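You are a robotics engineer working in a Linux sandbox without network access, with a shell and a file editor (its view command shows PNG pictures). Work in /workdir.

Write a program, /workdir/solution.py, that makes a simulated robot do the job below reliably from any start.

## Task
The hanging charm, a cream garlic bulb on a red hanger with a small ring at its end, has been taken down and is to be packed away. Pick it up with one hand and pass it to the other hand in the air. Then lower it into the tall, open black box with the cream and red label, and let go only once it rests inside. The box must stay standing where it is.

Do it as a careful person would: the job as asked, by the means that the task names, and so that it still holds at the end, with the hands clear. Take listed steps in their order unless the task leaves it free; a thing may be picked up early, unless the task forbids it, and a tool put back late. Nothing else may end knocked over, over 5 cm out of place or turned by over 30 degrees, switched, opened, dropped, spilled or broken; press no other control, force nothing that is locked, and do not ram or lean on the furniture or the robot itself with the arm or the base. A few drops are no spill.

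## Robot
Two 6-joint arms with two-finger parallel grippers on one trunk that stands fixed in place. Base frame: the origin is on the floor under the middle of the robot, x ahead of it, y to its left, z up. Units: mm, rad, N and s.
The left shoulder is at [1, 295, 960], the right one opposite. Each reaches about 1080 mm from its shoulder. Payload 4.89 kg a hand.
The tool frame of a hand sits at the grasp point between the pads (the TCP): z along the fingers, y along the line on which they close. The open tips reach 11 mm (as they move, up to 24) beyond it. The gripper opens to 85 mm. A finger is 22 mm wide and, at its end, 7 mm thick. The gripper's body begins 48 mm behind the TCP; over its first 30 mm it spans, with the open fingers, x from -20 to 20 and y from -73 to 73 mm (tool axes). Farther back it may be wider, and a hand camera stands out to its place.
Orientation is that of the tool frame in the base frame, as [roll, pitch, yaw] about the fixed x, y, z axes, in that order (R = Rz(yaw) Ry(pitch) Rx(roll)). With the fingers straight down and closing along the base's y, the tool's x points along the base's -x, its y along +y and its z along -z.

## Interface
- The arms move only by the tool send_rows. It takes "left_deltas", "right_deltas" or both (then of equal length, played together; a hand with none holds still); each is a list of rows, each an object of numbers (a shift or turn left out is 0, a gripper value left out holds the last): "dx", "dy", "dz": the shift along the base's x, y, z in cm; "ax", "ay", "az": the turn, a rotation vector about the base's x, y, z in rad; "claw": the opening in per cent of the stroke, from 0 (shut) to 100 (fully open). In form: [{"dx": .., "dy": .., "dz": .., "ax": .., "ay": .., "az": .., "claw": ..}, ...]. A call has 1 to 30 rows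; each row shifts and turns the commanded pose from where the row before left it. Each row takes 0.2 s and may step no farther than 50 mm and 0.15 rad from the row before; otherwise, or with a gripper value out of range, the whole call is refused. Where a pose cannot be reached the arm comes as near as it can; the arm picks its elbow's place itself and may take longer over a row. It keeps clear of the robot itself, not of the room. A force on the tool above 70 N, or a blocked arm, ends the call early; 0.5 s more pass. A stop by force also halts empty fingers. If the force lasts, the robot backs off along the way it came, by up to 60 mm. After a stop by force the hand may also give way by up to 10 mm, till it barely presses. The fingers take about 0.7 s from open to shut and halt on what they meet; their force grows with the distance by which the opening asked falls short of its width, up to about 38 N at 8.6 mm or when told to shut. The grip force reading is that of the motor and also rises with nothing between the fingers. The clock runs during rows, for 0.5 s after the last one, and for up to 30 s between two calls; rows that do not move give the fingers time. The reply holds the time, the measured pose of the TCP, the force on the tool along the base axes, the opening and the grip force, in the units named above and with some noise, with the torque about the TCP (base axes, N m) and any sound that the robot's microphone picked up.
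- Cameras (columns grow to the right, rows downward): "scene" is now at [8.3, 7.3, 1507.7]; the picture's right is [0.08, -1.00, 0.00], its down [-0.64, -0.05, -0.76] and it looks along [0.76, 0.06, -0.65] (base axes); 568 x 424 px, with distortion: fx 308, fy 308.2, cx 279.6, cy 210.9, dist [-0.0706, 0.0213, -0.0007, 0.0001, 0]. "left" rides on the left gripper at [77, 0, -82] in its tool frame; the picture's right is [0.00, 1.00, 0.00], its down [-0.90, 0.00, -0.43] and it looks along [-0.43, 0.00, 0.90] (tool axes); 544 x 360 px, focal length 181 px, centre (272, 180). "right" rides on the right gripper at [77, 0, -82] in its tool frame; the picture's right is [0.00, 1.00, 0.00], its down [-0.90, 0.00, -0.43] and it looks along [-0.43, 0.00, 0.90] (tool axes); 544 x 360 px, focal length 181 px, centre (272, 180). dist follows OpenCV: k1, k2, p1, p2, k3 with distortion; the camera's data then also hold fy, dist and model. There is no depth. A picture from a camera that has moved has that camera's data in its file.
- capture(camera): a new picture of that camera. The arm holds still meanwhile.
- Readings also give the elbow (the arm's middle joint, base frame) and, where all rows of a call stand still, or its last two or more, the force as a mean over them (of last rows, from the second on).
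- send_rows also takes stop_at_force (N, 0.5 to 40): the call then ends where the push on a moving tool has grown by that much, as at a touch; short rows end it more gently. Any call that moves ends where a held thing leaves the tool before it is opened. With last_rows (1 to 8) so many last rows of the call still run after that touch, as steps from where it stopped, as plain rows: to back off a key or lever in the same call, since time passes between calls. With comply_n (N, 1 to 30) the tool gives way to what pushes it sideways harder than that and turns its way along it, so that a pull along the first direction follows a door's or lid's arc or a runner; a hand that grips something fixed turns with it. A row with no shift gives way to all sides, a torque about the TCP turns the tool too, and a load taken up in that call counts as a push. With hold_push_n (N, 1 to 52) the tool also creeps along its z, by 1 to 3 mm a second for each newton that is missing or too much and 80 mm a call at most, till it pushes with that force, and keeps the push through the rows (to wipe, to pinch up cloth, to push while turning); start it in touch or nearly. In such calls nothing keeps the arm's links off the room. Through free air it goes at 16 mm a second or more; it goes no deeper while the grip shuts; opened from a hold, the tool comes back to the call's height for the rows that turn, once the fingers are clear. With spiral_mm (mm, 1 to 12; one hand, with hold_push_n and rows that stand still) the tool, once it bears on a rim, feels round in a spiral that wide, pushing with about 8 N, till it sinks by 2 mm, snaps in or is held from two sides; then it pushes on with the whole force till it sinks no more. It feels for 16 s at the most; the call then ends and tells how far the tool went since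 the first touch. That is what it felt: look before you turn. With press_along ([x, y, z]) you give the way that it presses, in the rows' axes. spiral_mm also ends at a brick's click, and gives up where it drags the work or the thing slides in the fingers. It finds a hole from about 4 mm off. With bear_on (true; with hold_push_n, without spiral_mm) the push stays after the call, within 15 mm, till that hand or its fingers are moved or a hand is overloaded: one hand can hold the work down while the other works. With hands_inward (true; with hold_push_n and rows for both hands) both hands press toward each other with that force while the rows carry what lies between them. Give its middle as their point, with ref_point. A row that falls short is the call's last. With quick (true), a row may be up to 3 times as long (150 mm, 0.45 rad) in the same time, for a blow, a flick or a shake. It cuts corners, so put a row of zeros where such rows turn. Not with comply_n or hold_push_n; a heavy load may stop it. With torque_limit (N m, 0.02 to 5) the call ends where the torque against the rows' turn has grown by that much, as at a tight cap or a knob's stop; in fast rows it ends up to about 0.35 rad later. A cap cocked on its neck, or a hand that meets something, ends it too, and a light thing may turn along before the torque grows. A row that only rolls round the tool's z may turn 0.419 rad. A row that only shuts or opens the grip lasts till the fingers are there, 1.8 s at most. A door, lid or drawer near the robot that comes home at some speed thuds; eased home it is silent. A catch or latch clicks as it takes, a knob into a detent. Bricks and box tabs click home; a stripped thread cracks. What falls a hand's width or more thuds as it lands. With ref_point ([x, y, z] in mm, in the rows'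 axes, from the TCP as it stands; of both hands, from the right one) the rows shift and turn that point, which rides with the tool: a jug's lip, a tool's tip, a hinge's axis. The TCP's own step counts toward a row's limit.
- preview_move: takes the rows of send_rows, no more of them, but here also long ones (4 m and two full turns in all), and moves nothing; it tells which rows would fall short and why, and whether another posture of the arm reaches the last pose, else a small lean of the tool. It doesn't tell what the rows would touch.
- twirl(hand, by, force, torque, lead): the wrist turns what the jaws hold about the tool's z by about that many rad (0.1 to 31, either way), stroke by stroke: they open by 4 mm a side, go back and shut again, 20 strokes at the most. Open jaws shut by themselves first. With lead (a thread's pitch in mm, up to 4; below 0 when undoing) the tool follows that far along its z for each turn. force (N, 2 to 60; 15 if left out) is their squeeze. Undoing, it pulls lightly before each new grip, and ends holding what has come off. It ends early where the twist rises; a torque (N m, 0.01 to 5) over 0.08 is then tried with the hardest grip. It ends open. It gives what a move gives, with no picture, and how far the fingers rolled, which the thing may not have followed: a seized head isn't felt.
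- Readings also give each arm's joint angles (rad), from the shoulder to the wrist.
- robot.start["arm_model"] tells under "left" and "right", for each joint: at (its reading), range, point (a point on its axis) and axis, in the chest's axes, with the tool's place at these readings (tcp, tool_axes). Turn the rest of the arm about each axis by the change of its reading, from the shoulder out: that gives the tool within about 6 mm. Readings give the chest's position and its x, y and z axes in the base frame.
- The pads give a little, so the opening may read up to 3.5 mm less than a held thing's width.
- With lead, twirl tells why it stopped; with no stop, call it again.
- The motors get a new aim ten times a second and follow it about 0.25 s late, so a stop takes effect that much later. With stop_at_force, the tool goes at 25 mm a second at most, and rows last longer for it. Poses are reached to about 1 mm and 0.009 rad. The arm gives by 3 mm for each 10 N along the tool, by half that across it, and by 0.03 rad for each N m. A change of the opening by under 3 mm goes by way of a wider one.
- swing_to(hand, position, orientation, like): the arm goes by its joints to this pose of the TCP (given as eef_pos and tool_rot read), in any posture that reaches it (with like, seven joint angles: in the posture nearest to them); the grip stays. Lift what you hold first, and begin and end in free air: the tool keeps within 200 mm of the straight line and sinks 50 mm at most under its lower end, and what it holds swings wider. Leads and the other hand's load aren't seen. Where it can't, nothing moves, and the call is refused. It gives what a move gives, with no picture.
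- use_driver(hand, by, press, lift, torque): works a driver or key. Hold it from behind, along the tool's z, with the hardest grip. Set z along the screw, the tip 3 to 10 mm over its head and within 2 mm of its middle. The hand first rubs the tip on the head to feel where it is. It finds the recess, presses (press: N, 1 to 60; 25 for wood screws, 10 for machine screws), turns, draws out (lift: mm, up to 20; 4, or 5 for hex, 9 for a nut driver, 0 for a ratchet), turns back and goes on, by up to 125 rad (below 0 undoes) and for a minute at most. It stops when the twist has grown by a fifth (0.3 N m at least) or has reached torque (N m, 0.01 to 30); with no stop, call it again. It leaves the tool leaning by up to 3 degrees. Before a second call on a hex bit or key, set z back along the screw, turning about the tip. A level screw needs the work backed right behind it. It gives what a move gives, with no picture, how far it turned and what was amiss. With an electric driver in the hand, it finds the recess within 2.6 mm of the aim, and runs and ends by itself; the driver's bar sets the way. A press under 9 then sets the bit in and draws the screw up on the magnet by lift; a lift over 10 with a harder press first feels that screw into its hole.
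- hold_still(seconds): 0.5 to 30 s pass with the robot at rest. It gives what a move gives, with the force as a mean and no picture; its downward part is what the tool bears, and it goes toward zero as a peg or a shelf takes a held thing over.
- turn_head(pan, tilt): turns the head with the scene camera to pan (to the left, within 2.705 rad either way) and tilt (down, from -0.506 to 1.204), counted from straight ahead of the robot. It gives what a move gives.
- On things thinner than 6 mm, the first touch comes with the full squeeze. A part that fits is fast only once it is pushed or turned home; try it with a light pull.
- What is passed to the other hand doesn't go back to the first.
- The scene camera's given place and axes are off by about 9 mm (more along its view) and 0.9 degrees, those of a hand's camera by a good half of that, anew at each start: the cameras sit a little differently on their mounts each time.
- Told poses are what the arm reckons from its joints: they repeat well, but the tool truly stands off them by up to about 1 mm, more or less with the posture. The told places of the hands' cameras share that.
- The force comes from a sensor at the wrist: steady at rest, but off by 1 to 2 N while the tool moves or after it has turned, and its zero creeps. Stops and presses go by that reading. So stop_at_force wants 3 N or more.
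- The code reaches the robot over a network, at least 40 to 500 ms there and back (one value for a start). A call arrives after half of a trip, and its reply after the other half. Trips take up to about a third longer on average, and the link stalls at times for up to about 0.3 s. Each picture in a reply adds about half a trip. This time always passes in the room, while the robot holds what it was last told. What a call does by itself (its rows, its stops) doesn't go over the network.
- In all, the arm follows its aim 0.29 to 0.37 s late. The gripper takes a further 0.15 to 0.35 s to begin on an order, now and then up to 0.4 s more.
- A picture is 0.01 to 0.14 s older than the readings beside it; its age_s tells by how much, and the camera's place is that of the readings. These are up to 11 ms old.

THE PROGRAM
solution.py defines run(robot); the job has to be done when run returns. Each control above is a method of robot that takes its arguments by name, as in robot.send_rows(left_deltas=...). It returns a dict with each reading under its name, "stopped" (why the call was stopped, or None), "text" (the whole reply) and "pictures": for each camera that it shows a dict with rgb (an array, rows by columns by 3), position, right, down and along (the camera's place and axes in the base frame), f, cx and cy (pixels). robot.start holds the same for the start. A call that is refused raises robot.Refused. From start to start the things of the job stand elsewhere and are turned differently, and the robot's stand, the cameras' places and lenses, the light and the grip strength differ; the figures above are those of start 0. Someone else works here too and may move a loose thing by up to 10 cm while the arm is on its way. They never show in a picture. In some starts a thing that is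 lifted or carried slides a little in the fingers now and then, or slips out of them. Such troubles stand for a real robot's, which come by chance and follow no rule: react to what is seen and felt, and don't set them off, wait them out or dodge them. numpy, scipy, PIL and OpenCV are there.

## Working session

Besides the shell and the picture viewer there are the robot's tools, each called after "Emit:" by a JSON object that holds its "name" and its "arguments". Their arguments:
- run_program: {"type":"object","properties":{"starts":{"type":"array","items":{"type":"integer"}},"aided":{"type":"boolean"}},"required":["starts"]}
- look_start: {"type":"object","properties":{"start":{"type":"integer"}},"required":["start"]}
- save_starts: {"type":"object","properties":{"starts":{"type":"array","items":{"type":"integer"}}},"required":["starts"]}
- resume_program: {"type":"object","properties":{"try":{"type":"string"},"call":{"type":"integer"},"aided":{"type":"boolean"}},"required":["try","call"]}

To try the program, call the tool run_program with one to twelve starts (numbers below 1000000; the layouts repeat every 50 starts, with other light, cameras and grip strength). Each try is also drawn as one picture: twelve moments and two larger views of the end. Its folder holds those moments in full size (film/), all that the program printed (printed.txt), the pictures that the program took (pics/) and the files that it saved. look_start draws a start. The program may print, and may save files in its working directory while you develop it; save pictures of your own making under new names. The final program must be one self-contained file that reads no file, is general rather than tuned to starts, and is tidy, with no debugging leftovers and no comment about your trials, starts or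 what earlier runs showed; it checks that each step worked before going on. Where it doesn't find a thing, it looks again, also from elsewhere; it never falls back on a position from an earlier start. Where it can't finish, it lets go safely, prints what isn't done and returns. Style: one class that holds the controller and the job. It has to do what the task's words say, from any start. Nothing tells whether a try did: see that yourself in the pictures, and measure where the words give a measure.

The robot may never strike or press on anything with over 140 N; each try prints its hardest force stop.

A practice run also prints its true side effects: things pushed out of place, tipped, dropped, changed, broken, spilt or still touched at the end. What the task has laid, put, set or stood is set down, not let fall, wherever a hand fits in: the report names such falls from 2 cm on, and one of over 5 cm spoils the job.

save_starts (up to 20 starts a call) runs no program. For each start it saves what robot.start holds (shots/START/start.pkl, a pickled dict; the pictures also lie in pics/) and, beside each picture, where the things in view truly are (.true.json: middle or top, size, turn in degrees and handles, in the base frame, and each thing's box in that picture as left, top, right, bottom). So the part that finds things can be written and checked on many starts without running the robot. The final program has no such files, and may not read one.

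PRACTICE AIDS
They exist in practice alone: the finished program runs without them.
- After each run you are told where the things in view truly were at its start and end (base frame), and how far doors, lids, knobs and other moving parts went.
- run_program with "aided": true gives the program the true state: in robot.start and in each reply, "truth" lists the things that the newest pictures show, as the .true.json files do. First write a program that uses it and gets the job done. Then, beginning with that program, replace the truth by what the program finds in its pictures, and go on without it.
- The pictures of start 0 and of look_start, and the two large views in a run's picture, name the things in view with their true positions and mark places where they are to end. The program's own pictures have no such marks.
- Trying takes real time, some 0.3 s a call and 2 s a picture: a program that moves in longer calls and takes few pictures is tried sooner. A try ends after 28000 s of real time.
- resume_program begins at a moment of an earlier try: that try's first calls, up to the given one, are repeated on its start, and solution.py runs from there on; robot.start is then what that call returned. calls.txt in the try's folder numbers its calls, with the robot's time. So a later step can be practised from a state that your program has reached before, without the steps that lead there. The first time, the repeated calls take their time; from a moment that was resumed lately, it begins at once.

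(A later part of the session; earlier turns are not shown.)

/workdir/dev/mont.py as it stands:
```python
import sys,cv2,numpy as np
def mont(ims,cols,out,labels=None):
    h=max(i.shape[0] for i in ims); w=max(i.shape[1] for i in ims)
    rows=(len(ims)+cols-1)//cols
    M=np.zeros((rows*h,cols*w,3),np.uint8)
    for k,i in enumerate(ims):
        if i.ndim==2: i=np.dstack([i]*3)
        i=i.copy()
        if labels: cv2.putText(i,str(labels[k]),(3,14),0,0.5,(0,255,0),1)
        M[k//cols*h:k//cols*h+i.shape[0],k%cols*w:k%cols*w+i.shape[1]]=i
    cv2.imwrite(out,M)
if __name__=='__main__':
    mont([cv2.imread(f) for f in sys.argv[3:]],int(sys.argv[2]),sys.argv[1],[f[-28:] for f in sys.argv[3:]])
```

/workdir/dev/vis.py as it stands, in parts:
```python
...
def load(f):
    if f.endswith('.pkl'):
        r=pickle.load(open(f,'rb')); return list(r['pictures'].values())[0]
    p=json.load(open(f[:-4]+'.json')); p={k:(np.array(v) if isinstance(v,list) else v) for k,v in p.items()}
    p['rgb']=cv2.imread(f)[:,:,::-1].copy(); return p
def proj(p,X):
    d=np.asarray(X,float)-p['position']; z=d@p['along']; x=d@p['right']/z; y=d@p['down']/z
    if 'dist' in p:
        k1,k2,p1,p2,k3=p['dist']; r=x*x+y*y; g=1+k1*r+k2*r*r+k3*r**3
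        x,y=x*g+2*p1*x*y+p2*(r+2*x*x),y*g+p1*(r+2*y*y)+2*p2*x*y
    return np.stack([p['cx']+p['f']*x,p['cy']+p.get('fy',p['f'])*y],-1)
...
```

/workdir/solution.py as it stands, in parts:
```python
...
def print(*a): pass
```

View /workdir/view/m1.png

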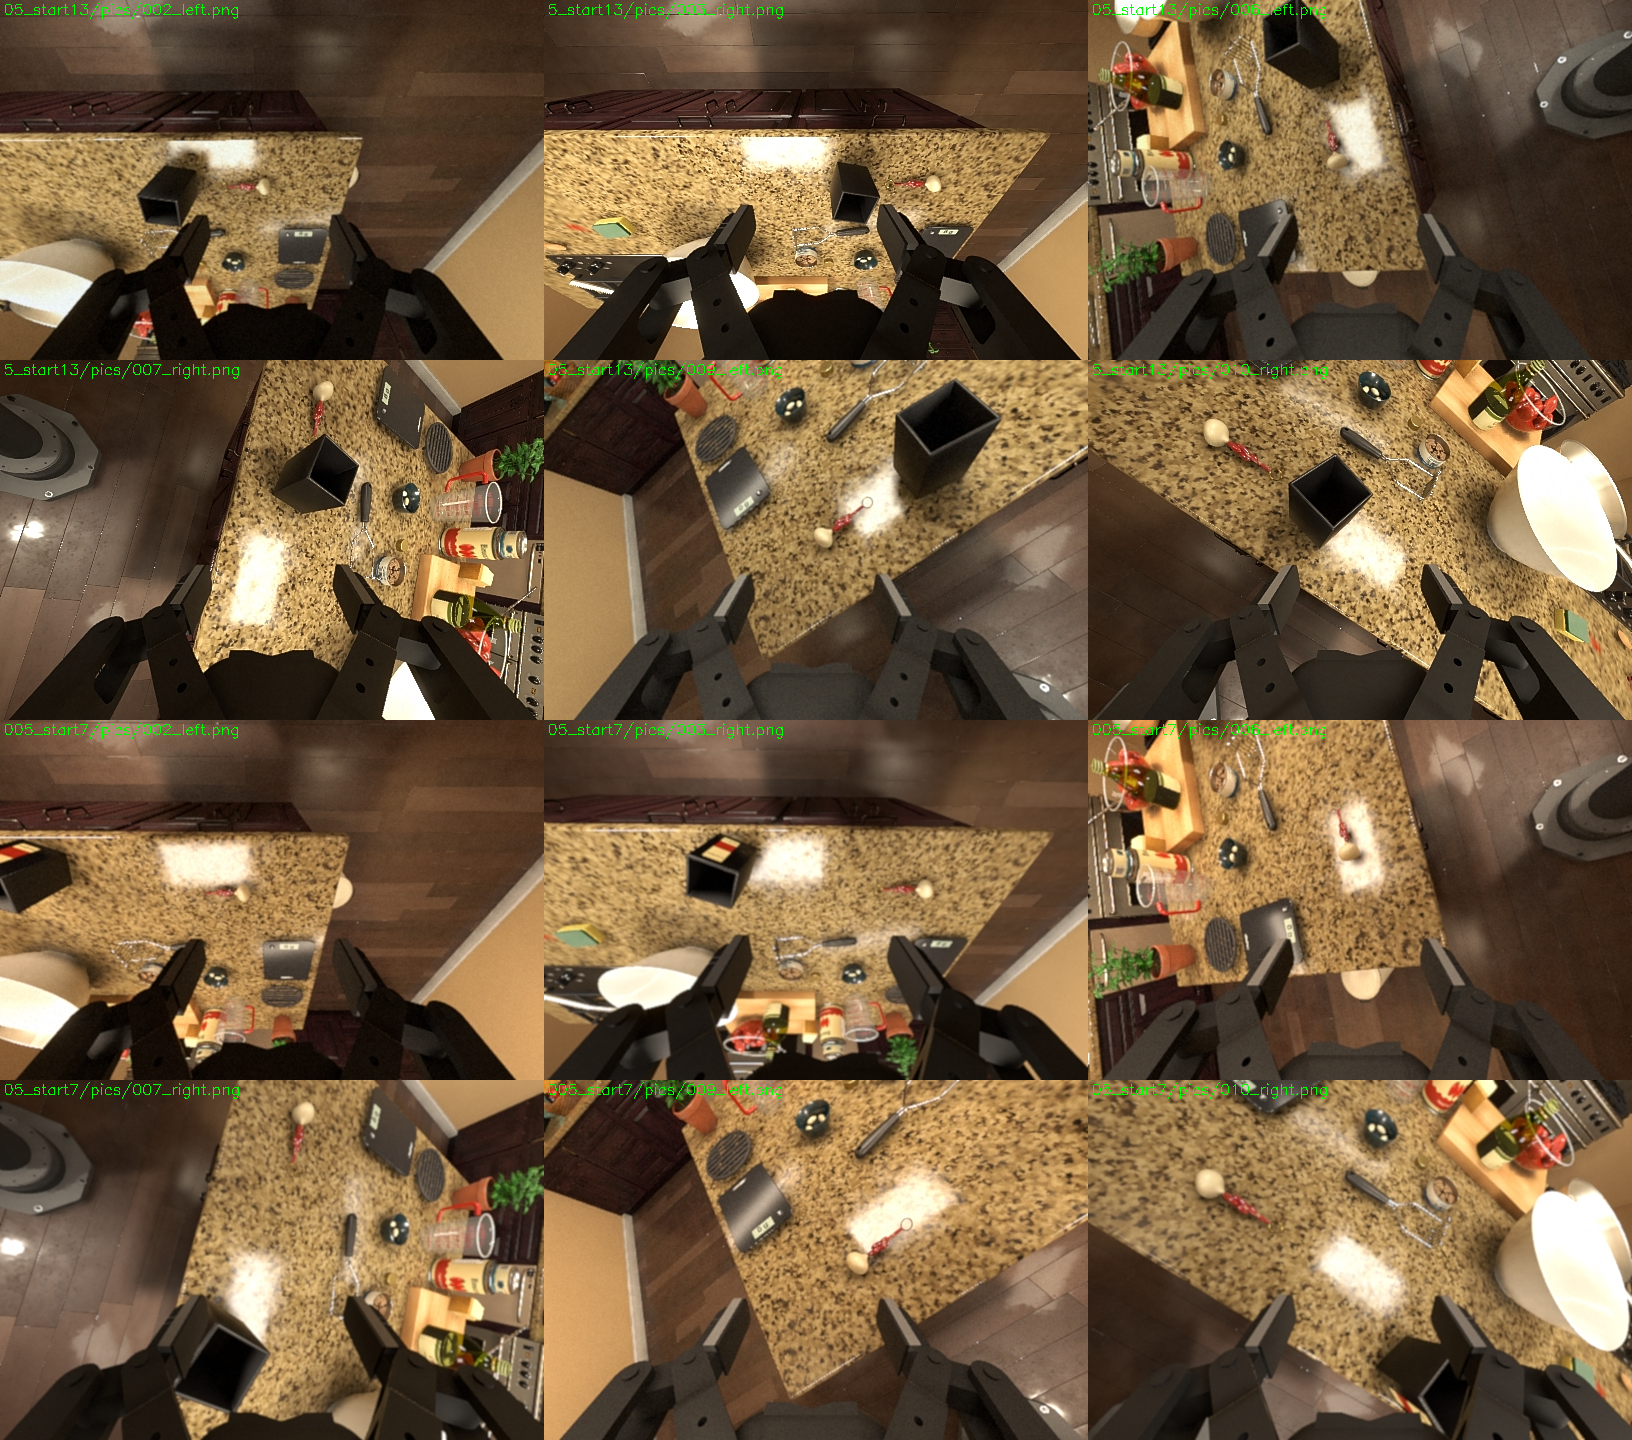

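```bash
cd /workdir/dev; cat > p0_head.py <<'E'
"""Pick up the garlic charm, pass it to the other hand and stand it in the black box.

Lengths are in mm and angles in rad. A tool pose is (position, rotation matrix) in the base
frame. A charm pose is (foot of the bulb, unit axis toward the ring). A box pose is (x, y, yaw).
"""
from itertools import combinations, product

import cv2
import numpy as np
from scipy.optimize import least_squares
from scipy.spatial.transform import Rotation


class CharmPacker:
    """Controller and job. A step that cannot be done raises RuntimeError."""

    HANDS = ("left", "right")
    OTHER = {"left": "right", "right": "left"}
    SIDE = {"left": 1.0, "right": -1.0}
    UP = np.array([0.0, 0.0, 1.0])
    STROKE = 85.0

    # The charm, along its axis from the foot of the bulb.
    BULB_AT, BULB_RADIUS = 17.0, 22.0
    RED_FROM, KNOT_TO, RED_TO = 41.0, 88.0, 120.0
    STEM_AT = 104.0
    # The box.
    BOX_HALF = np.array([42.5, 45.0])
    BOX_HEIGHT, BOX_WALL = 125.0, 4.5
    # The part of the room that the arms can work in: x from, x to, y from, y to.
    AREA = (560.0, 1160.0, -660.0, 660.0)

    def __init__(self, robot):
        self.robot = robot
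        self.state = robot.start
        self.arms = {hand: self.read_arm(hand) for hand in self.HANDS}
        self.mounts = {hand: np.zeros(6) for hand in self.HANDS}
        self.top = None  # height of the counter
        self.room = None  # map of the free counter around each spot
        self.box = None
        self.charm = None  # its pose while no hand holds it
        self.held = None  # (hand, foot, axis), the last two in that hand's tool frame
        self.taker = None  # the hand that the charm has been passed to

    # ------------------------------------------------------------------ geometry

    @staticmethod
    def unit(v):
        return v / np.maximum(np.linalg.norm(v, axis=-1, keepdims=True), 1e-9)

    @staticmethod
    def turn(axis, angle):
        """Rotation matrices about unit axes."""
        return Rotation.from_rotvec(np.asarray(angle, float)[..., None] * axis).as_matrix()

    @staticmethod
    def apply(rot, v):
        return np.einsum("...ij,...j->...i", rot, v)

    @staticmethod
    def heading(azimuth, rise=0.0):
        azimuth, rise = np.broadcast_arrays(azimuth, rise)
        return np.stack([np.cos(azimuth) * np.cos(rise), np.sin(azimuth) * np.cos(rise),
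                         np.sin(rise)], -1)

    @staticmethod
    def choices(*ranges):
        """All combinations of the given values, as one flat array for each range."""
        return [a.ravel() for a in np.meshgrid(*ranges, indexing="ij")]

    def attitude(self, azimuth, lean, yaw):
        """Fingers down, turned by yaw, then leant so that they point toward azimuth."""
        tip = self.turn(self.heading(azimuth - np.pi / 2), lean)
        return tip @ self.turn(self.UP, yaw) @ np.diag([-1.0, 1.0, -1.0])

    def hand_parts(self, width):
        """The hand as convex groups of balls (x, y, z, radius) in its tool frame, pads first."""
        y = width / 2 + 7.5
        z = np.sqrt(57.5 ** 2 - (y - 13.2) ** 2) - 77.5
        swing = 0.67 - 0.8 * width / self.STROKE
        knuckle = (30.6 + 31.8 * np.cos(swing), 31.8 * np.sin(swing) - 83.5)
        links = [((y - 3.8, z + 10), (y - 3.8, z + 41.5), 3.7, 8.3),
                 ((y, z), (y, z + 19), 7.0, 5.0),
                 ((y, z), (y + 18, z - 6.5), 6.0, 9.0),
                 ((y, z), (13.2, -77.5), 6.5, 14.5),
                 ((y + 18, z - 6.5), knuckle, 6.5, 9.0)]
        parts = [np.array([(x, side * b, c, radius) for b, c in np.linspace(start, end, 5)
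                           for x in (-half, 0, half)])
                 for start, end, radius, half in links for side in (-1, 1)]
        palm = [(0, b, -85, 23) for b in (-40, -15, 15, 40)]
        wrist = [(0, 0, c, 45) for c in range(-125, -270, -35)]
        plug = [(-42, b, c, 18) for b in (-12, 12) for c in (-94, -112)]
        camera = [(83, 0, -97, 22), (54, 0, -112, 14)]
        return parts + [np.array(part, float) for part in (palm, wrist, plug, camera)]

    def box_corners(self, box):
        """The four lower corners, then the four upper ones; box may be a stack of poses."""
        signs = np.array([(1, 1), (-1, 1), (-1, -1), (1, -1)] * 2)
        local = np.c_[signs * self.BOX_HALF, self.top + np.repeat([0, self.BOX_HEIGHT], 4)]
        rot = self.turn(self.UP, box[..., 2])
        return self.apply(rot[..., None, :, :], local) + (box * [1, 1, 0])[..., None, :]

    # ------------------------------------------------------------------ arms

    def pose(self, hand):
        rot = Rotation.from_euler("xyz", self.state[hand + "_tool_rot"]).as_matrix()
        return np.array(self.state[hand + "_eef_pos"], float), rot

    def width(self, hand):
        return float(np.clip(self.state[hand + "_width"], 0, self.STROKE))

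    def read_arm(self, hand):
        """The arm's axes, points on them and tool pose in the base frame, all joints at zero."""
        model = self.state["arm_model"][hand]
        chest, origin = np.array(self.state["chest axes"]), np.array(self.state["chest position"])
        real = np.linalg.norm(model["axis"], axis=1) > 0.5
        arm = {"axes": self.unit(np.array(model["axis"])[real] @ chest),
               "points": np.array(model["point"])[real] @ chest + origin,
               "tcp": model["tcp"] @ chest + origin,
               "rot": (model["tool_axes"] @ chest).T}
        arm = self.forward(arm, -np.array(model["at"])[real])
        return dict(arm, limits=np.array(model["range"])[real])

    def forward(self, arm, angles):
        """The arm after each joint has turned by its angle."""
        rot, shift, axes, points = np.eye(3), np.zeros(3), [], []
        for axis, point, angle in zip(arm["axes"], arm["points"], angles):
            axes.append(rot @ axis)
            points.append(rot @ point + shift)
            step = self.turn(axis, angle)
            rot, shift = rot @ step, shift + rot @ (point - step @ point)
        return {"axes": np.array(axes), "points": np.array(points),
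                "tcp": rot @ arm["tcp"] + shift, "rot": rot @ arm["rot"]}

    def inverse(self, hand, pos, rot):
        """Elbow-up joint angles for a stack of poses, and where the forearm ends."""
        axes, points, tcp = (self.arms[hand][key] for key in ("axes", "points", "tcp"))
        side, fingers = self.SIDE[hand], rot[..., 2]
        upper, fore = np.diff(points[1:4, 2])
        offset, link = abs(points[4, 1] - points[0, 1]), points[5, 0] - points[4, 0]
        wrist = pos - abs(tcp[1] - points[4, 1]) * fingers - points[0]
        spread = np.maximum(np.hypot(wrist[..., 0], wrist[..., 1]), offset)
        bearing = np.arctan2(wrist[..., 1], wrist[..., 0]) + side * np.arcsin(offset / spread)
        ahead, inward = self.heading(bearing), self.heading(bearing - side * np.pi / 2)
        fifth = self.unit(side * np.cross(inward, fingers))
        end = wrist - link * fifth - offset * inward
        out, high = np.sum(end * ahead, -1), end[..., 2]
        bend = (out ** 2 + high ** 2 - upper ** 2 - fore ** 2) / (2 * upper * fore)
        elbow = np.arccos(np.clip(bend, -1, 1))
        shoulder = np.arctan2(out, high) - np.arctan2(fore * np.sin(elbow),
                                                      upper + fore * np.cos(elbow))
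        pitch = np.arctan2(fifth[..., 2], np.sum(fifth * ahead, -1))
        sweep = np.arccos(np.clip(np.sum(inward * fingers, -1), -1, 1))
        roll = np.arctan2(-side * np.sum(fifth * rot[..., 1], -1), -np.sum(fifth * rot[..., 0], -1))
        angles = np.stack([-side * bearing, shoulder, elbow, shoulder + elbow + pitch, sweep, roll], -1)
        return angles, points[0] + np.stack([end, end + offset * inward], -2)

    def slack(self, hand, pos, rot):
        """How far (rad) poses are from a stretched arm, a folded wrist or a joint's end."""
        angles = self.inverse(hand, pos, rot)[0]
        low, high = self.arms[hand]["limits"].T
        ends = np.minimum(angles - low, high - angles).min(-1)
        wrist = np.minimum(angles[..., 4], np.pi - angles[..., 4])
        return np.minimum.reduce([2 * (ends - 0.04), angles[..., 2] - 0.18, wrist - 0.25])

E
cat > p1_cam.py <<'E'
    # ------------------------------------------------------------------ cameras

    def look(self, *hands):
        """New pictures from the cameras of these hands (of both, if none is named)."""
        return [self.make_view(hand, self.robot.capture(camera=hand)["pictures"][hand])
                for hand in hands or self.HANDS]

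    def make_view(self, hand, picture):
        """A picture with its camera and a mask of what the hands do not hide."""
        rgb = np.asarray(picture["rgb"], np.float32)
        view = {"hand": hand, "rgb": rgb, "f": picture["f"],
                "centre": np.array([picture["cx"], picture["cy"]]) - 0.5,
                "place": np.array(picture["position"], float),
                "axes": np.array([picture[key] for key in ("right", "down", "along")], float).T,
                "hands": {h: (*self.pose(h), self.width(h)) for h in self.HANDS}}
        view["free"] = self.uncovered(view, 14)
        return view

    def eye(self, view):
        """Place and axes of a view's camera, corrected for how it sits on its mount."""
        mount = self.mounts[view["hand"]]
        return (view["place"] + view["axes"] @ mount[:3],
                view["axes"] @ Rotation.from_rotvec(mount[3:]).as_matrix())

    def project(self, view, points):
        place, axes = self.eye(view)
        local = (points - place) @ axes
        return view["centre"] + view["f"] * local[..., :2] / np.maximum(local[..., 2:], 2.0)

    def rays(self, view, pixels):
        flat = (pixels - view["centre"]) / view["f"]
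        return self.unit(np.concatenate([flat, np.ones_like(flat[..., :1])], -1) @ self.eye(view)[1].T)

    def ground(self, view, pixels, height):
        """Where the rays through these pixels meet a level plane."""
        place, rays = self.eye(view)[0], self.rays(view, pixels)
        return place + rays * (height - place[2]) / np.minimum(rays[..., 2:], -1e-3)

    @staticmethod
    def sample(image, pixels):
        """Image values at a two-dimensional array of pixels; zero outside the picture."""
        return cv2.remap(image, np.clip(pixels, -9, 9999).astype(np.float32), None, cv2.INTER_LINEAR)

    def outline(self, view, solids, margin):
        """Mask of convex solids, each given by its corners, grown by a margin in pixels."""
        mask = np.zeros(view["rgb"].shape[:2], np.uint8)
        for corners in solids:
            hull = cv2.convexHull(np.round(self.project(view, corners)).astype(np.int32))
            cv2.fillConvexPoly(mask, hull, 1)
        disc = cv2.getStructuringElement(cv2.MORPH_ELLIPSE, (2 * margin + 1,) * 2)
        return cv2.dilate(mask, disc).astype(np.float32)

    def uncovered(self, view, margin):
        """Mask of the pixels that show neither hand."""
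        place, axes = self.eye(view)
        cube, solids = 0.85 * np.array(list(product((-1, 1), repeat=3))), []
        for hand, (pos, rot, width) in view["hands"].items():
            parts = self.hand_parts(width)
            for part in parts[:-3] if hand == view["hand"] else parts:
                corners = (part[:, None, :3] + part[:, None, 3:] * cube).reshape(-1, 3) @ rot.T + pos
                corners = corners[(corners - place) @ axes[:, 2] > 8]
                if len(corners) > 2:
                    solids.append(corners)
        return 1 - self.outline(view, solids, margin)

    def plane(self, height, cell):
        """A level grid of points over the work area."""
        x, y = np.meshgrid(np.arange(*self.AREA[:2], cell), np.arange(*self.AREA[2:], cell),
                           indexing="ij")
        return np.stack([x, y, np.full_like(x, height)], -1)

    def speckle(self, view, grid):
        """The counter's grain as seen from above, at unit contrast, and where it is valid."""
        pixels = self.project(view, grid)
        steep = self.unit(self.eye(view)[0] - grid)[..., 2] > 0.45
        valid = cv2.erode((steep & (self.sample(view["free"], pixels) > 0.99)).astype(np.float32), None)
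        grey = self.sample(view["rgb"].mean(2), pixels)
        grain = cv2.GaussianBlur(grey, None, 1.0) - cv2.GaussianBlur(grey, None, 3.0)
        return valid * grain / np.sqrt(cv2.GaussianBlur(grain ** 2, None, 4.0) + 4), valid

    def find_counter(self, views):
        """The height at which two views of a level surface agree best."""
        heights, scores = np.arange(650.0, 1130.0, 12.0), []
        for height in heights:
            a, b = (self.speckle(view, self.plane(height, 3.0))[0] for view in views)
            scores.append(cv2.matchTemplate(a, b[7:-7, 2:-2], cv2.TM_CCORR_NORMED).max())
        if max(scores) < 2 * np.median(scores):
            return None
        return heights[np.argmax(scores)]

    def match_grain(self, views, search):
        """Pixels that show the same spots of the counter, for each pair of views."""
        cell, half = 2.0, 14
        grid, reach = self.plane(self.top, cell), half + int(search / cell)
        maps, matches = [self.speckle(view, grid) for view in views], []
        spots = list(product(*(range(reach, n - reach - 1, 20) for n in grid.shape[:2])))
        for (one, (a, valid_a)), (two, (b, valid_b)) in combinations(zip(views, maps), 2):
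            pairs = []
            for i, j in spots:
                patch = np.s_[i - half:i + half + 1, j - half:j + half + 1]
                if min(valid_a[patch].mean(), valid_b[patch].mean()) < 0.95:
                    continue
                around = b[i - reach:i + reach + 1, j - reach:j + reach + 1]
                fit = cv2.matchTemplate(around, a[patch], cv2.TM_CCORR_NORMED)
                u, v = np.unravel_index(fit.argmax(), fit.shape)
                if fit[u, v] > 0.7 and min(u, v) > 0 and max(u, v) < len(fit) - 1:
                    before, after = fit[[u - 1, u], [v, v - 1]], fit[[u + 1, u], [v, v + 1]]
                    shift = (u, v) + 0.5 * (after - before) / (2 * fit[u, v] - before - after + 1e-6)
                    pairs.append((grid[i, j], grid[i, j] + np.r_[cell * (shift - reach + half), 0]))
            if len(pairs) > 3:
                first, second = np.swapaxes(pairs, 0, 1)
                matches.append((one, self.project(one, first), two, self.project(two, second)))
        return matches

    def calibrate(self, views):
        """Fit the camera mounts and the counter's height so that all views of it agree."""
        def misfit(x):
            self.mounts, self.top = {"left": x[:6], "right": x[6:12]}, x[12]
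            gaps = [self.ground(a, p, self.top) - self.ground(b, q, self.top) for a, p, b, q in matches]
            gaps = np.concatenate(gaps)[:, :2]
            gaps /= (1 + np.sum(gaps ** 2, 1, keepdims=True)) ** 0.25
            return np.r_[gaps.ravel(), x[:12] / spread]

        spread = np.tile(np.repeat([3.0, 0.006], 3), 2)
        for search in (32, 8):
            matches = self.match_grain(views, search)
            if sum(len(match[1]) for match in matches) < 40:
                raise RuntimeError("the counter could not be measured")
            start = np.r_[self.mounts["left"], self.mounts["right"], self.top]
            misfit(least_squares(misfit, start, x_scale=np.r_[spread, 3.0], max_nfev=20).x)

E
cat > lib.py <<'E'
import numpy as np, pickle, glob, json, cv2, sys, time, os
from mont import mont
np.set_printoptions(precision=2,suppress=True,linewidth=170)
D=os.path.dirname(os.path.abspath(__file__))
src=''.join(open(f).read() for f in sorted(glob.glob(D+'/p[0-9]_*.py')))
open(D+'/whole.py','w').write(src)
from whole import *
class Fake:
    def __init__(s,n): s.start=pickle.load(open(f'{D}/../shots/{n%50 if n%50<20 else 0}/start.pkl','rb'))
def survey(d):
    n=int(d.split('start')[-1]); c=CharmPacker(Fake(n)); V=[]; T={}
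    for f in sorted(glob.glob(d+'/cap*.pkl')):
        r=pickle.load(open(f,'rb')); h,p=list(r['pictures'].items())[0]
        if h=='scene': continue
        c.state=r['state']; v=c.make_view(h,p); v['raw']=r; V.append(v)
        v['truth']={t['name']:t for t in r.get('truth',[])}
        for t in r.get('truth',[]): T.setdefault(t['name'],t)
    return c,V,T
E
cat > t1.py <<'E'
from lib import *
c=CharmPacker(Fake(0))
for h in c.HANDS:
    for q in ([.2,.5,1,2,1.2,2.8],[-.3,.1,1.4,1.0,2.0,-1.3]):
        a=c.forward(c.arms[h],q); print(c.inverse(h,a['tcp'],a['rot'])[0]-q, c.inverse(h,a['tcp'],a['rot'])[1].ravel(), a['points'][3:5].ravel())
cal={}
for d in sorted(glob.glob('../runs/005_*')):
    c,V,T=survey(d); t=time.time()
    c.top=h0=c.find_counter(V[:2]); t1=time.time()-t
    c.calibrate(V); t2=time.time()-t
    m=c.match_grain(V,8); g=np.concatenate([c.ground(a,p,c.top)-c.ground(b,q,c.top) for a,p,b,q in m])
    print(d[-7:],h0,round(c.top,1),len(g),np.median(np.linalg.norm(g,axis=1)).round(2),*[c.mounts[h]*[1,1,1,57,57,57] for h in c.HANDS],round(t1,1),round(t2,1))
    cal[d]=(c.mounts,c.top)
pickle.dump(cal,open('cal.pkl','wb'))
ims=[]
for v in V:
    im=v['rgb'][:,:,::-1].astype(np.uint8).copy(); m=c.uncovered(v,0).astype(np.uint8)
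    cv2.drawContours(im,cv2.findContours(m,cv2.RETR_LIST,1)[0],-1,(0,255,0)); ims.append(im)
mont(ims[2:],2,'../view/m1.png')
E
python3 t1.py
```

```text
[ 0. -0. -0. -0.  0.  0.] [ 642.89  301.82 1360.81  616.27  170.49 1360.81] [ 641.48  294.97 1360.8   616.3   170.5  1360.82]
[ 0.  0. -0. -0.  0.  0.] [ 474.13  548.09 1410.64  513.73  420.06 1410.64] [ 476.12  541.38 1410.69  513.7   420.07 1410.66]
[-0.  0. -0. -0. -0. -0.] [ 642.97 -301.89 1360.63  616.36 -170.56 1360.63] [ 641.49 -295.01 1360.6   616.27 -170.51 1360.62]
[-0. -0.  0.  0.  0. -0.] [ 473.98 -548.12 1410.58  513.6  -420.11 1410.58] [ 476.11 -541.42 1410.54  513.67 -420.07 1410.52]
_start0 938.0 940.8 855 0.46 [-6.2  -0.54  8.   -0.47  0.25 -0.2 ] [ 1.17  4.93  1.33  0.1  -0.04 -0.37] 1.3 2.7
_start1 938.0 940.9 1110 0.42 [ 3.04 -1.46 -5.63 -0.14  0.19 -0.45] [ 5.27 -1.15 -9.19  0.16 -0.31 -0.09] 1.0 2.3Traceback (most recent call last):
  File "/workdir/dev/t1.py", line 10, in <module>
    c.calibrate(V); t2=time.time()-t
    ~~~~~~~~~~~^^^
  File "/workdir/dev/whole.py", line 293, in calibrate
    raise RuntimeError("the counter could not be measured")
RuntimeError: the counter could not be measured
```

View /workdir/view/m1.png

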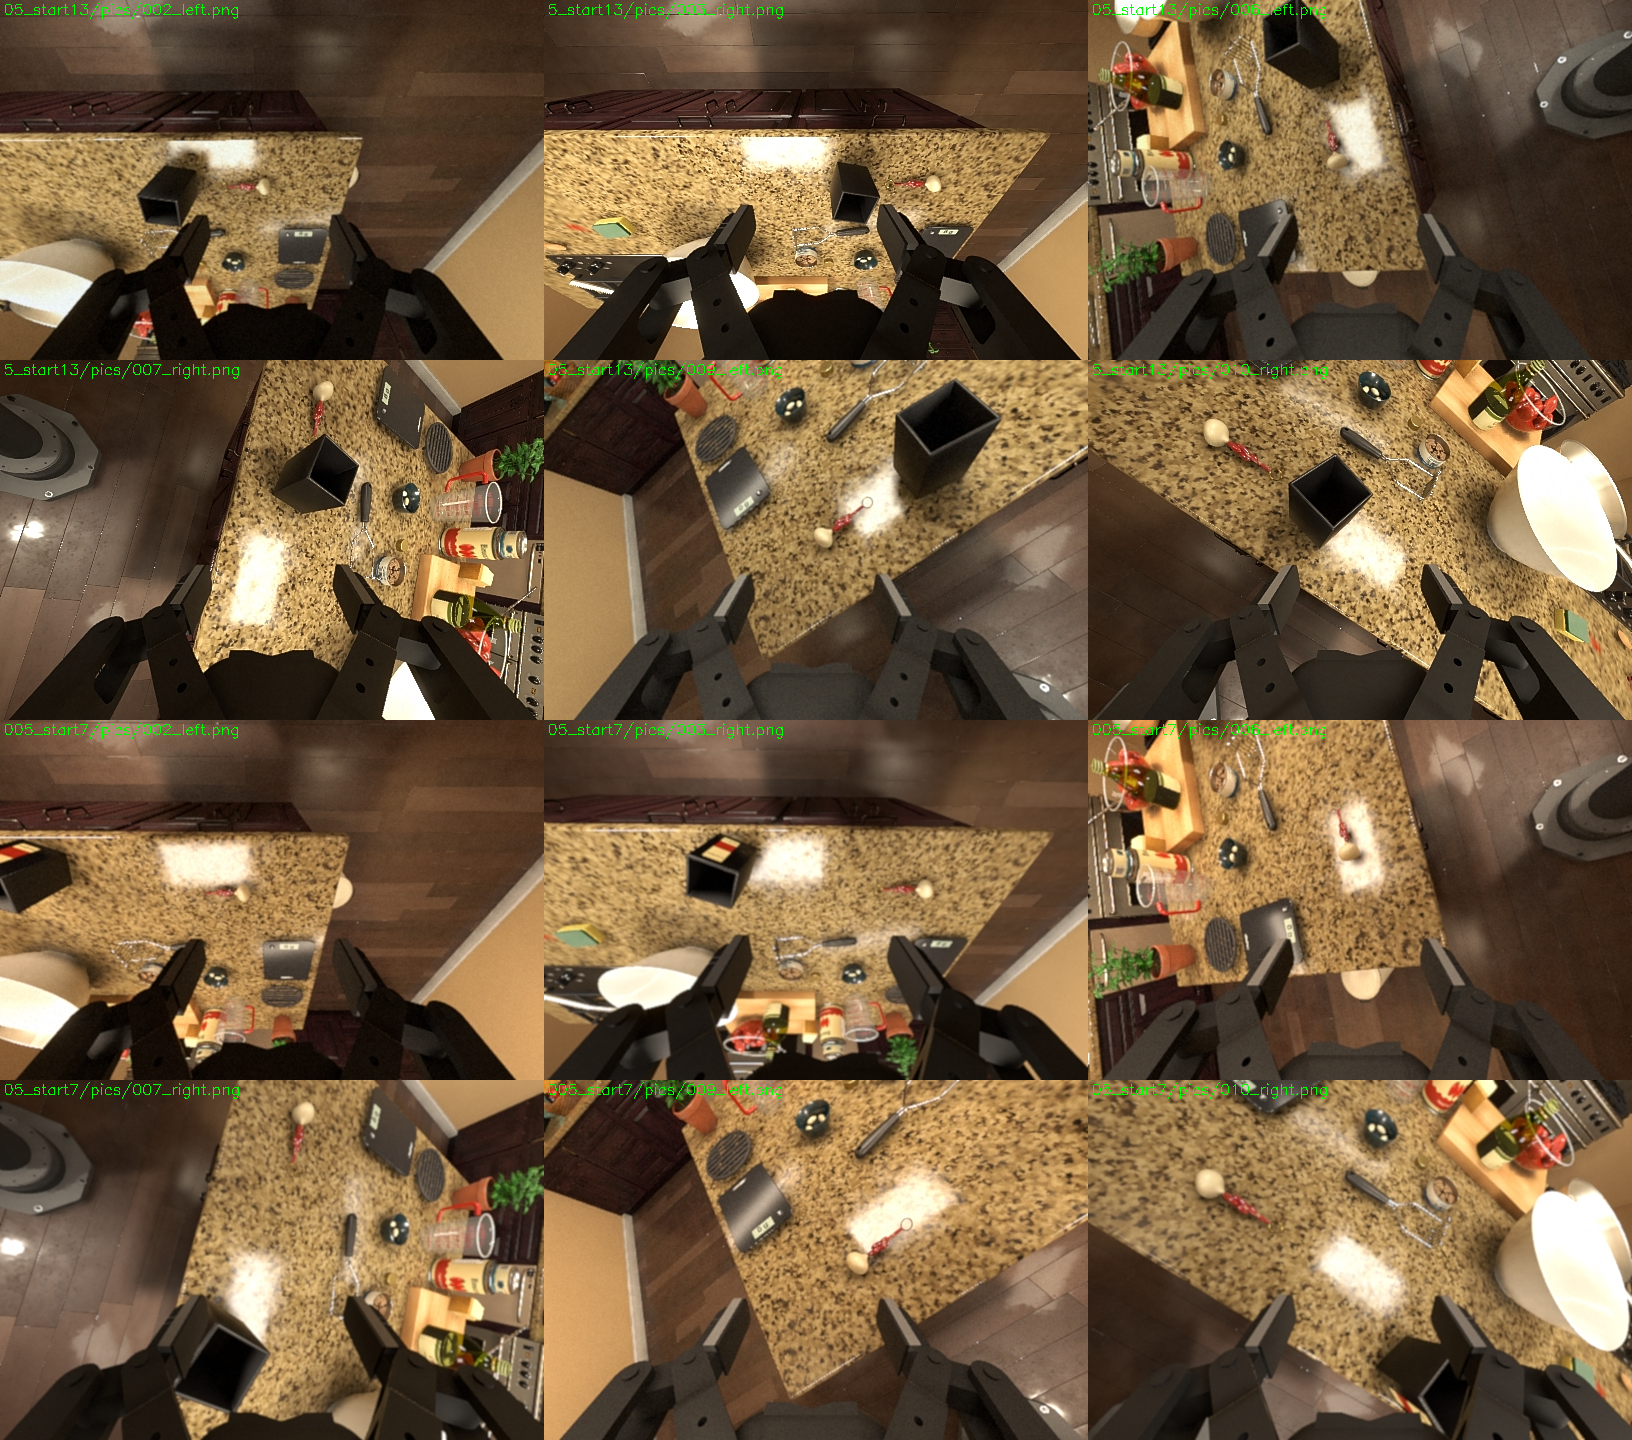

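```bash
cd /workdir/dev; cat > t2.py <<'E'
from lib import *
for d in sorted(glob.glob('../runs/005_*')):
    c,V,T=survey(d); H=np.arange(650.0, 1130.0, 12.0); S=[];S2=[]
    for h in H:
        (a,va),(b,vb)=(c.speckle(v,c.plane(h,3.0)) for v in V[:2])
        S.append(cv2.matchTemplate(a, b[7:-7, 2:-2], cv2.TM_CCORR_NORMED).max())
        S2.append(cv2.matchTemplate(a, b[7:-7, 3:-3], cv2.TM_CCORR).max()/np.sqrt((va*vb).sum()+100))
    S=np.array(S);S2=np.array(S2); k=np.argsort(-S)[:5];k2=np.argsort(-S2)[:5]
    sift=cv2.SIFT_create(contrastThreshold=0.02)
    (ka,da),(kb,db)=[sift.detectAndCompute(v['rgb'].mean(2).astype(np.uint8),v['free'].astype(np.uint8)) for v in V[:2]]
    m=[x for x,y in cv2.BFMatcher().knnMatch(da,db,2) if x.distance<.8*y.distance]
    p=np.array([ka[x.queryIdx].pt for x in m]);q=np.array([kb[x.trainIdx].pt for x in m])
    HH=np.arange(600,1150,4.); N=np.array([(np.linalg.norm(c.ground(V[0],p,h)-c.ground(V[1],q,h),axis=1)<20).sum() for h in HH])
    print(d[-7:],H[k],S[k],np.median(S).round(2),H[k2],len(m),N.max(),HH[N>.8*N.max()].mean(),N[abs(HH-940)>60].max())
E
python3 t2.py
```

```text
_start0 [938. 926. 950. 650. 662.] [0.33 0.3  0.27 0.13 0.13] 0.07 [926. 938. 950. 962. 662.] 143 107 942.0 1
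_start1 [938. 950. 926. 650. 662.] [0.4  0.32 0.3  0.13 0.13] 0.08 [938. 926. 950. 650. 662.] 97 62 940.0 4
start11 [950. 938. 962. 698. 686.] [0.13 0.13 0.12 0.12 0.11] 0.07 [950. 938. 962. 926. 698.] 73 49 948.0 2
start12 [914. 926. 938. 902. 650.] [0.26 0.26 0.15 0.14 0.1 ] 0.07 [926. 914. 938. 902. 650.] 84 51 918.0 2
start13 [938. 926. 950. 650. 662.] [0.38 0.35 0.25 0.13 0.13] 0.09 [926. 938. 950. 662. 650.] 89 46 936.0 1
start14 [938. 950. 722. 734. 710.] [0.17 0.17 0.11 0.11 0.11] 0.08 [950. 938. 926. 962. 746.] 74 36 950.0 1
start17 [938. 950. 926. 650. 662.] [0.23 0.2  0.18 0.14 0.14] 0.08 [938. 950. 926. 650. 662.] 93 55 936.0 2
start19 [950. 962. 938. 674. 662.] [0.46 0.34 0.31 0.12 0.12] 0.06 [950. 962. 938. 686. 674.] 100 73 952.0 2
_start3 [926. 938. 950. 962. 650.] [0.17 0.17 0.14 0.11 0.08] 0.06 [926. 938. 950. 962. 914.] 55 34 948.0 0
_start5 [ 938.  950.  926. 1070. 1058.] [0.29 0.28 0.18 0.09 0.09] 0.05 [ 938.  950.  926.  962. 1070.] 75 62 942.0 1
_start7 [950. 938. 962. 662. 650.] [0.37 0.34 0.24 0.12 0.11] 0.06 [938. 950. 962. 662. 650.] 118 68 950.0 0
_start9 [ 926.  938.  914.  650. 1058.] [0.39 0.37 0.26 0.08 0.08] 0.06 [ 926.  938.  914.  950. 1070.] 90 68 928.0 0
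```

```bash
cd /workdir/dev; cat > ed.py <<'E'
import re,glob
def put(new):
    """replace method by name in the part files"""
    new=new.strip('\n')+'\n\n'
    name=re.search(r'def (\w+)',new).group(1)
    for f in sorted(glob.glob('/workdir/dev/p[0-9]_*.py')):
        s=open(f).read()
        m=re.search(r'^(    @staticmethod\n)?    def '+name+r'\(.*?(?=^    (@|def |# --)|^\S|\Z)',s,re.S|re.M)
        if m: open(f,'w').write(s[:m.start()]+new+s[m.end():]); return
    raise KeyError(name)
def sub(a,b):
    n=0
    for f in sorted(glob.glob('/workdir/dev/p[0-9]_*.py')):
        s=open(f).read(); n+=s.count(a)
    assert n==1,(n,a)
    for f in sorted(glob.glob('/workdir/dev/p[0-9]_*.py')):
        s=open(f).read(); open(f,'w').write(s.replace(a,b))
E
python3 - <<'E'
from ed import *
put('''
    def find_counter(self, views):
        """The height at which most features of two views lie, or None."""
        sift = cv2.SIFT_create(contrastThreshold=0.02)
        (keys_a, a), (keys_b, b) = (
            sift.detectAndCompute(v["rgb"].mean(2).astype(np.uint8), v["free"].astype(np.uint8))
            for v in views)
        if min(len(keys_a), len(keys_b)) < 2:
            return None
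        pairs = np.array([(keys_a[best.queryIdx].pt, keys_b[best.trainIdx].pt)
                          for best, second in cv2.BFMatcher().knnMatch(a, b, 2)
                          if best.distance < 0.85 * second.distance]).reshape(-1, 2, 2)
        heights = np.arange(600.0, 1150.0, 4.0)
        first, second = (self.ground(view, pairs[:, k], heights[:, None, None])
                         for k, view in enumerate(views))
        votes = np.sum(np.linalg.norm(first - second, axis=-1) < 25, 1)
        return heights[votes > 0.8 * votes.max()].mean() if votes.max() >= 12 else None
''')
E
python3 t1.py | tail -12
```

```text
_start0 940.0 940.8 855 0.46 [-6.2  -0.54  8.01 -0.47  0.25 -0.2 ] [ 1.17  4.93  1.34  0.09 -0.04 -0.37] 0.3 1.6
_start1 940.0 940.9 1110 0.42 [ 3.04 -1.46 -5.63 -0.14  0.19 -0.45] [ 5.27 -1.15 -9.19  0.16 -0.31 -0.09] 0.2 1.6
start11 948.0 939.6 1153 0.41 [ 0.25 -0.24  8.47  0.61  0.15 -0.2 ] [-1.07 -0.82 -6.56 -0.13 -0.35  0.14] 0.2 1.6
start12 918.0 939.0 1086 0.25 [-0.49  1.47 -9.7  -0.14 -0.32  0.03] [ 5.05  1.3  -1.86 -0.09  0.21 -0.32] 0.2 1.7
start13 938.0 939.1 750 0.24 [  1.97  -1.86 -10.15  -0.01  -0.08   0.07] [ 0.64  5.09 -7.97 -0.12 -0.37  0.19] 0.1 1.5
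start14 950.0 941.5 1024 0.43 [ 0.41  1.49 -8.54 -0.1  -0.03  0.23] [-7.02 -3.37 -3.37  0.15  0.18 -0.75] 0.2 1.5
start17 936.0 939.4 798 0.56 [-0.49  4.18  9.58  0.15 -0.42 -0.09] [-0.14  5.72  2.31  0.04 -0.24  0.66] 0.1 1.4
start19 950.0 940.7 1090 0.29 [ 2.78 -2.33  3.52 -0.    0.01 -0.1 ] [ 2.67 -2.58  1.07 -0.05 -0.44 -0.1 ] 0.2 1.5
_start3 948.0 940.4 875 0.68 [ 6.49 -0.68 -2.08  0.5  -0.13  0.87] [ 4.5   3.47 -4.42  0.06  0.04  0.38] 0.1 1.4
_start5 942.0 939.3 857 0.42 [-3.16  2.19 -3.96  0.5   0.58  0.19] [ 0.73  6.49 13.2   0.6   0.2   0.47] 0.1 1.4
_start7 950.0 940.1 1136 0.47 [ 1.36 -2.22 -0.83  0.25  0.27  0.44] [-2.11  0.36  6.5  -0.52  0.18  0.22] 0.2 1.4
_start9 926.0 940.5 978 0.45 [-0.22 -0.45 -3.54 -0.21 -0.28  0.39] [-5.94  3.32 -0.75  0.4   0.85  0.14] 0.2 1.4
```

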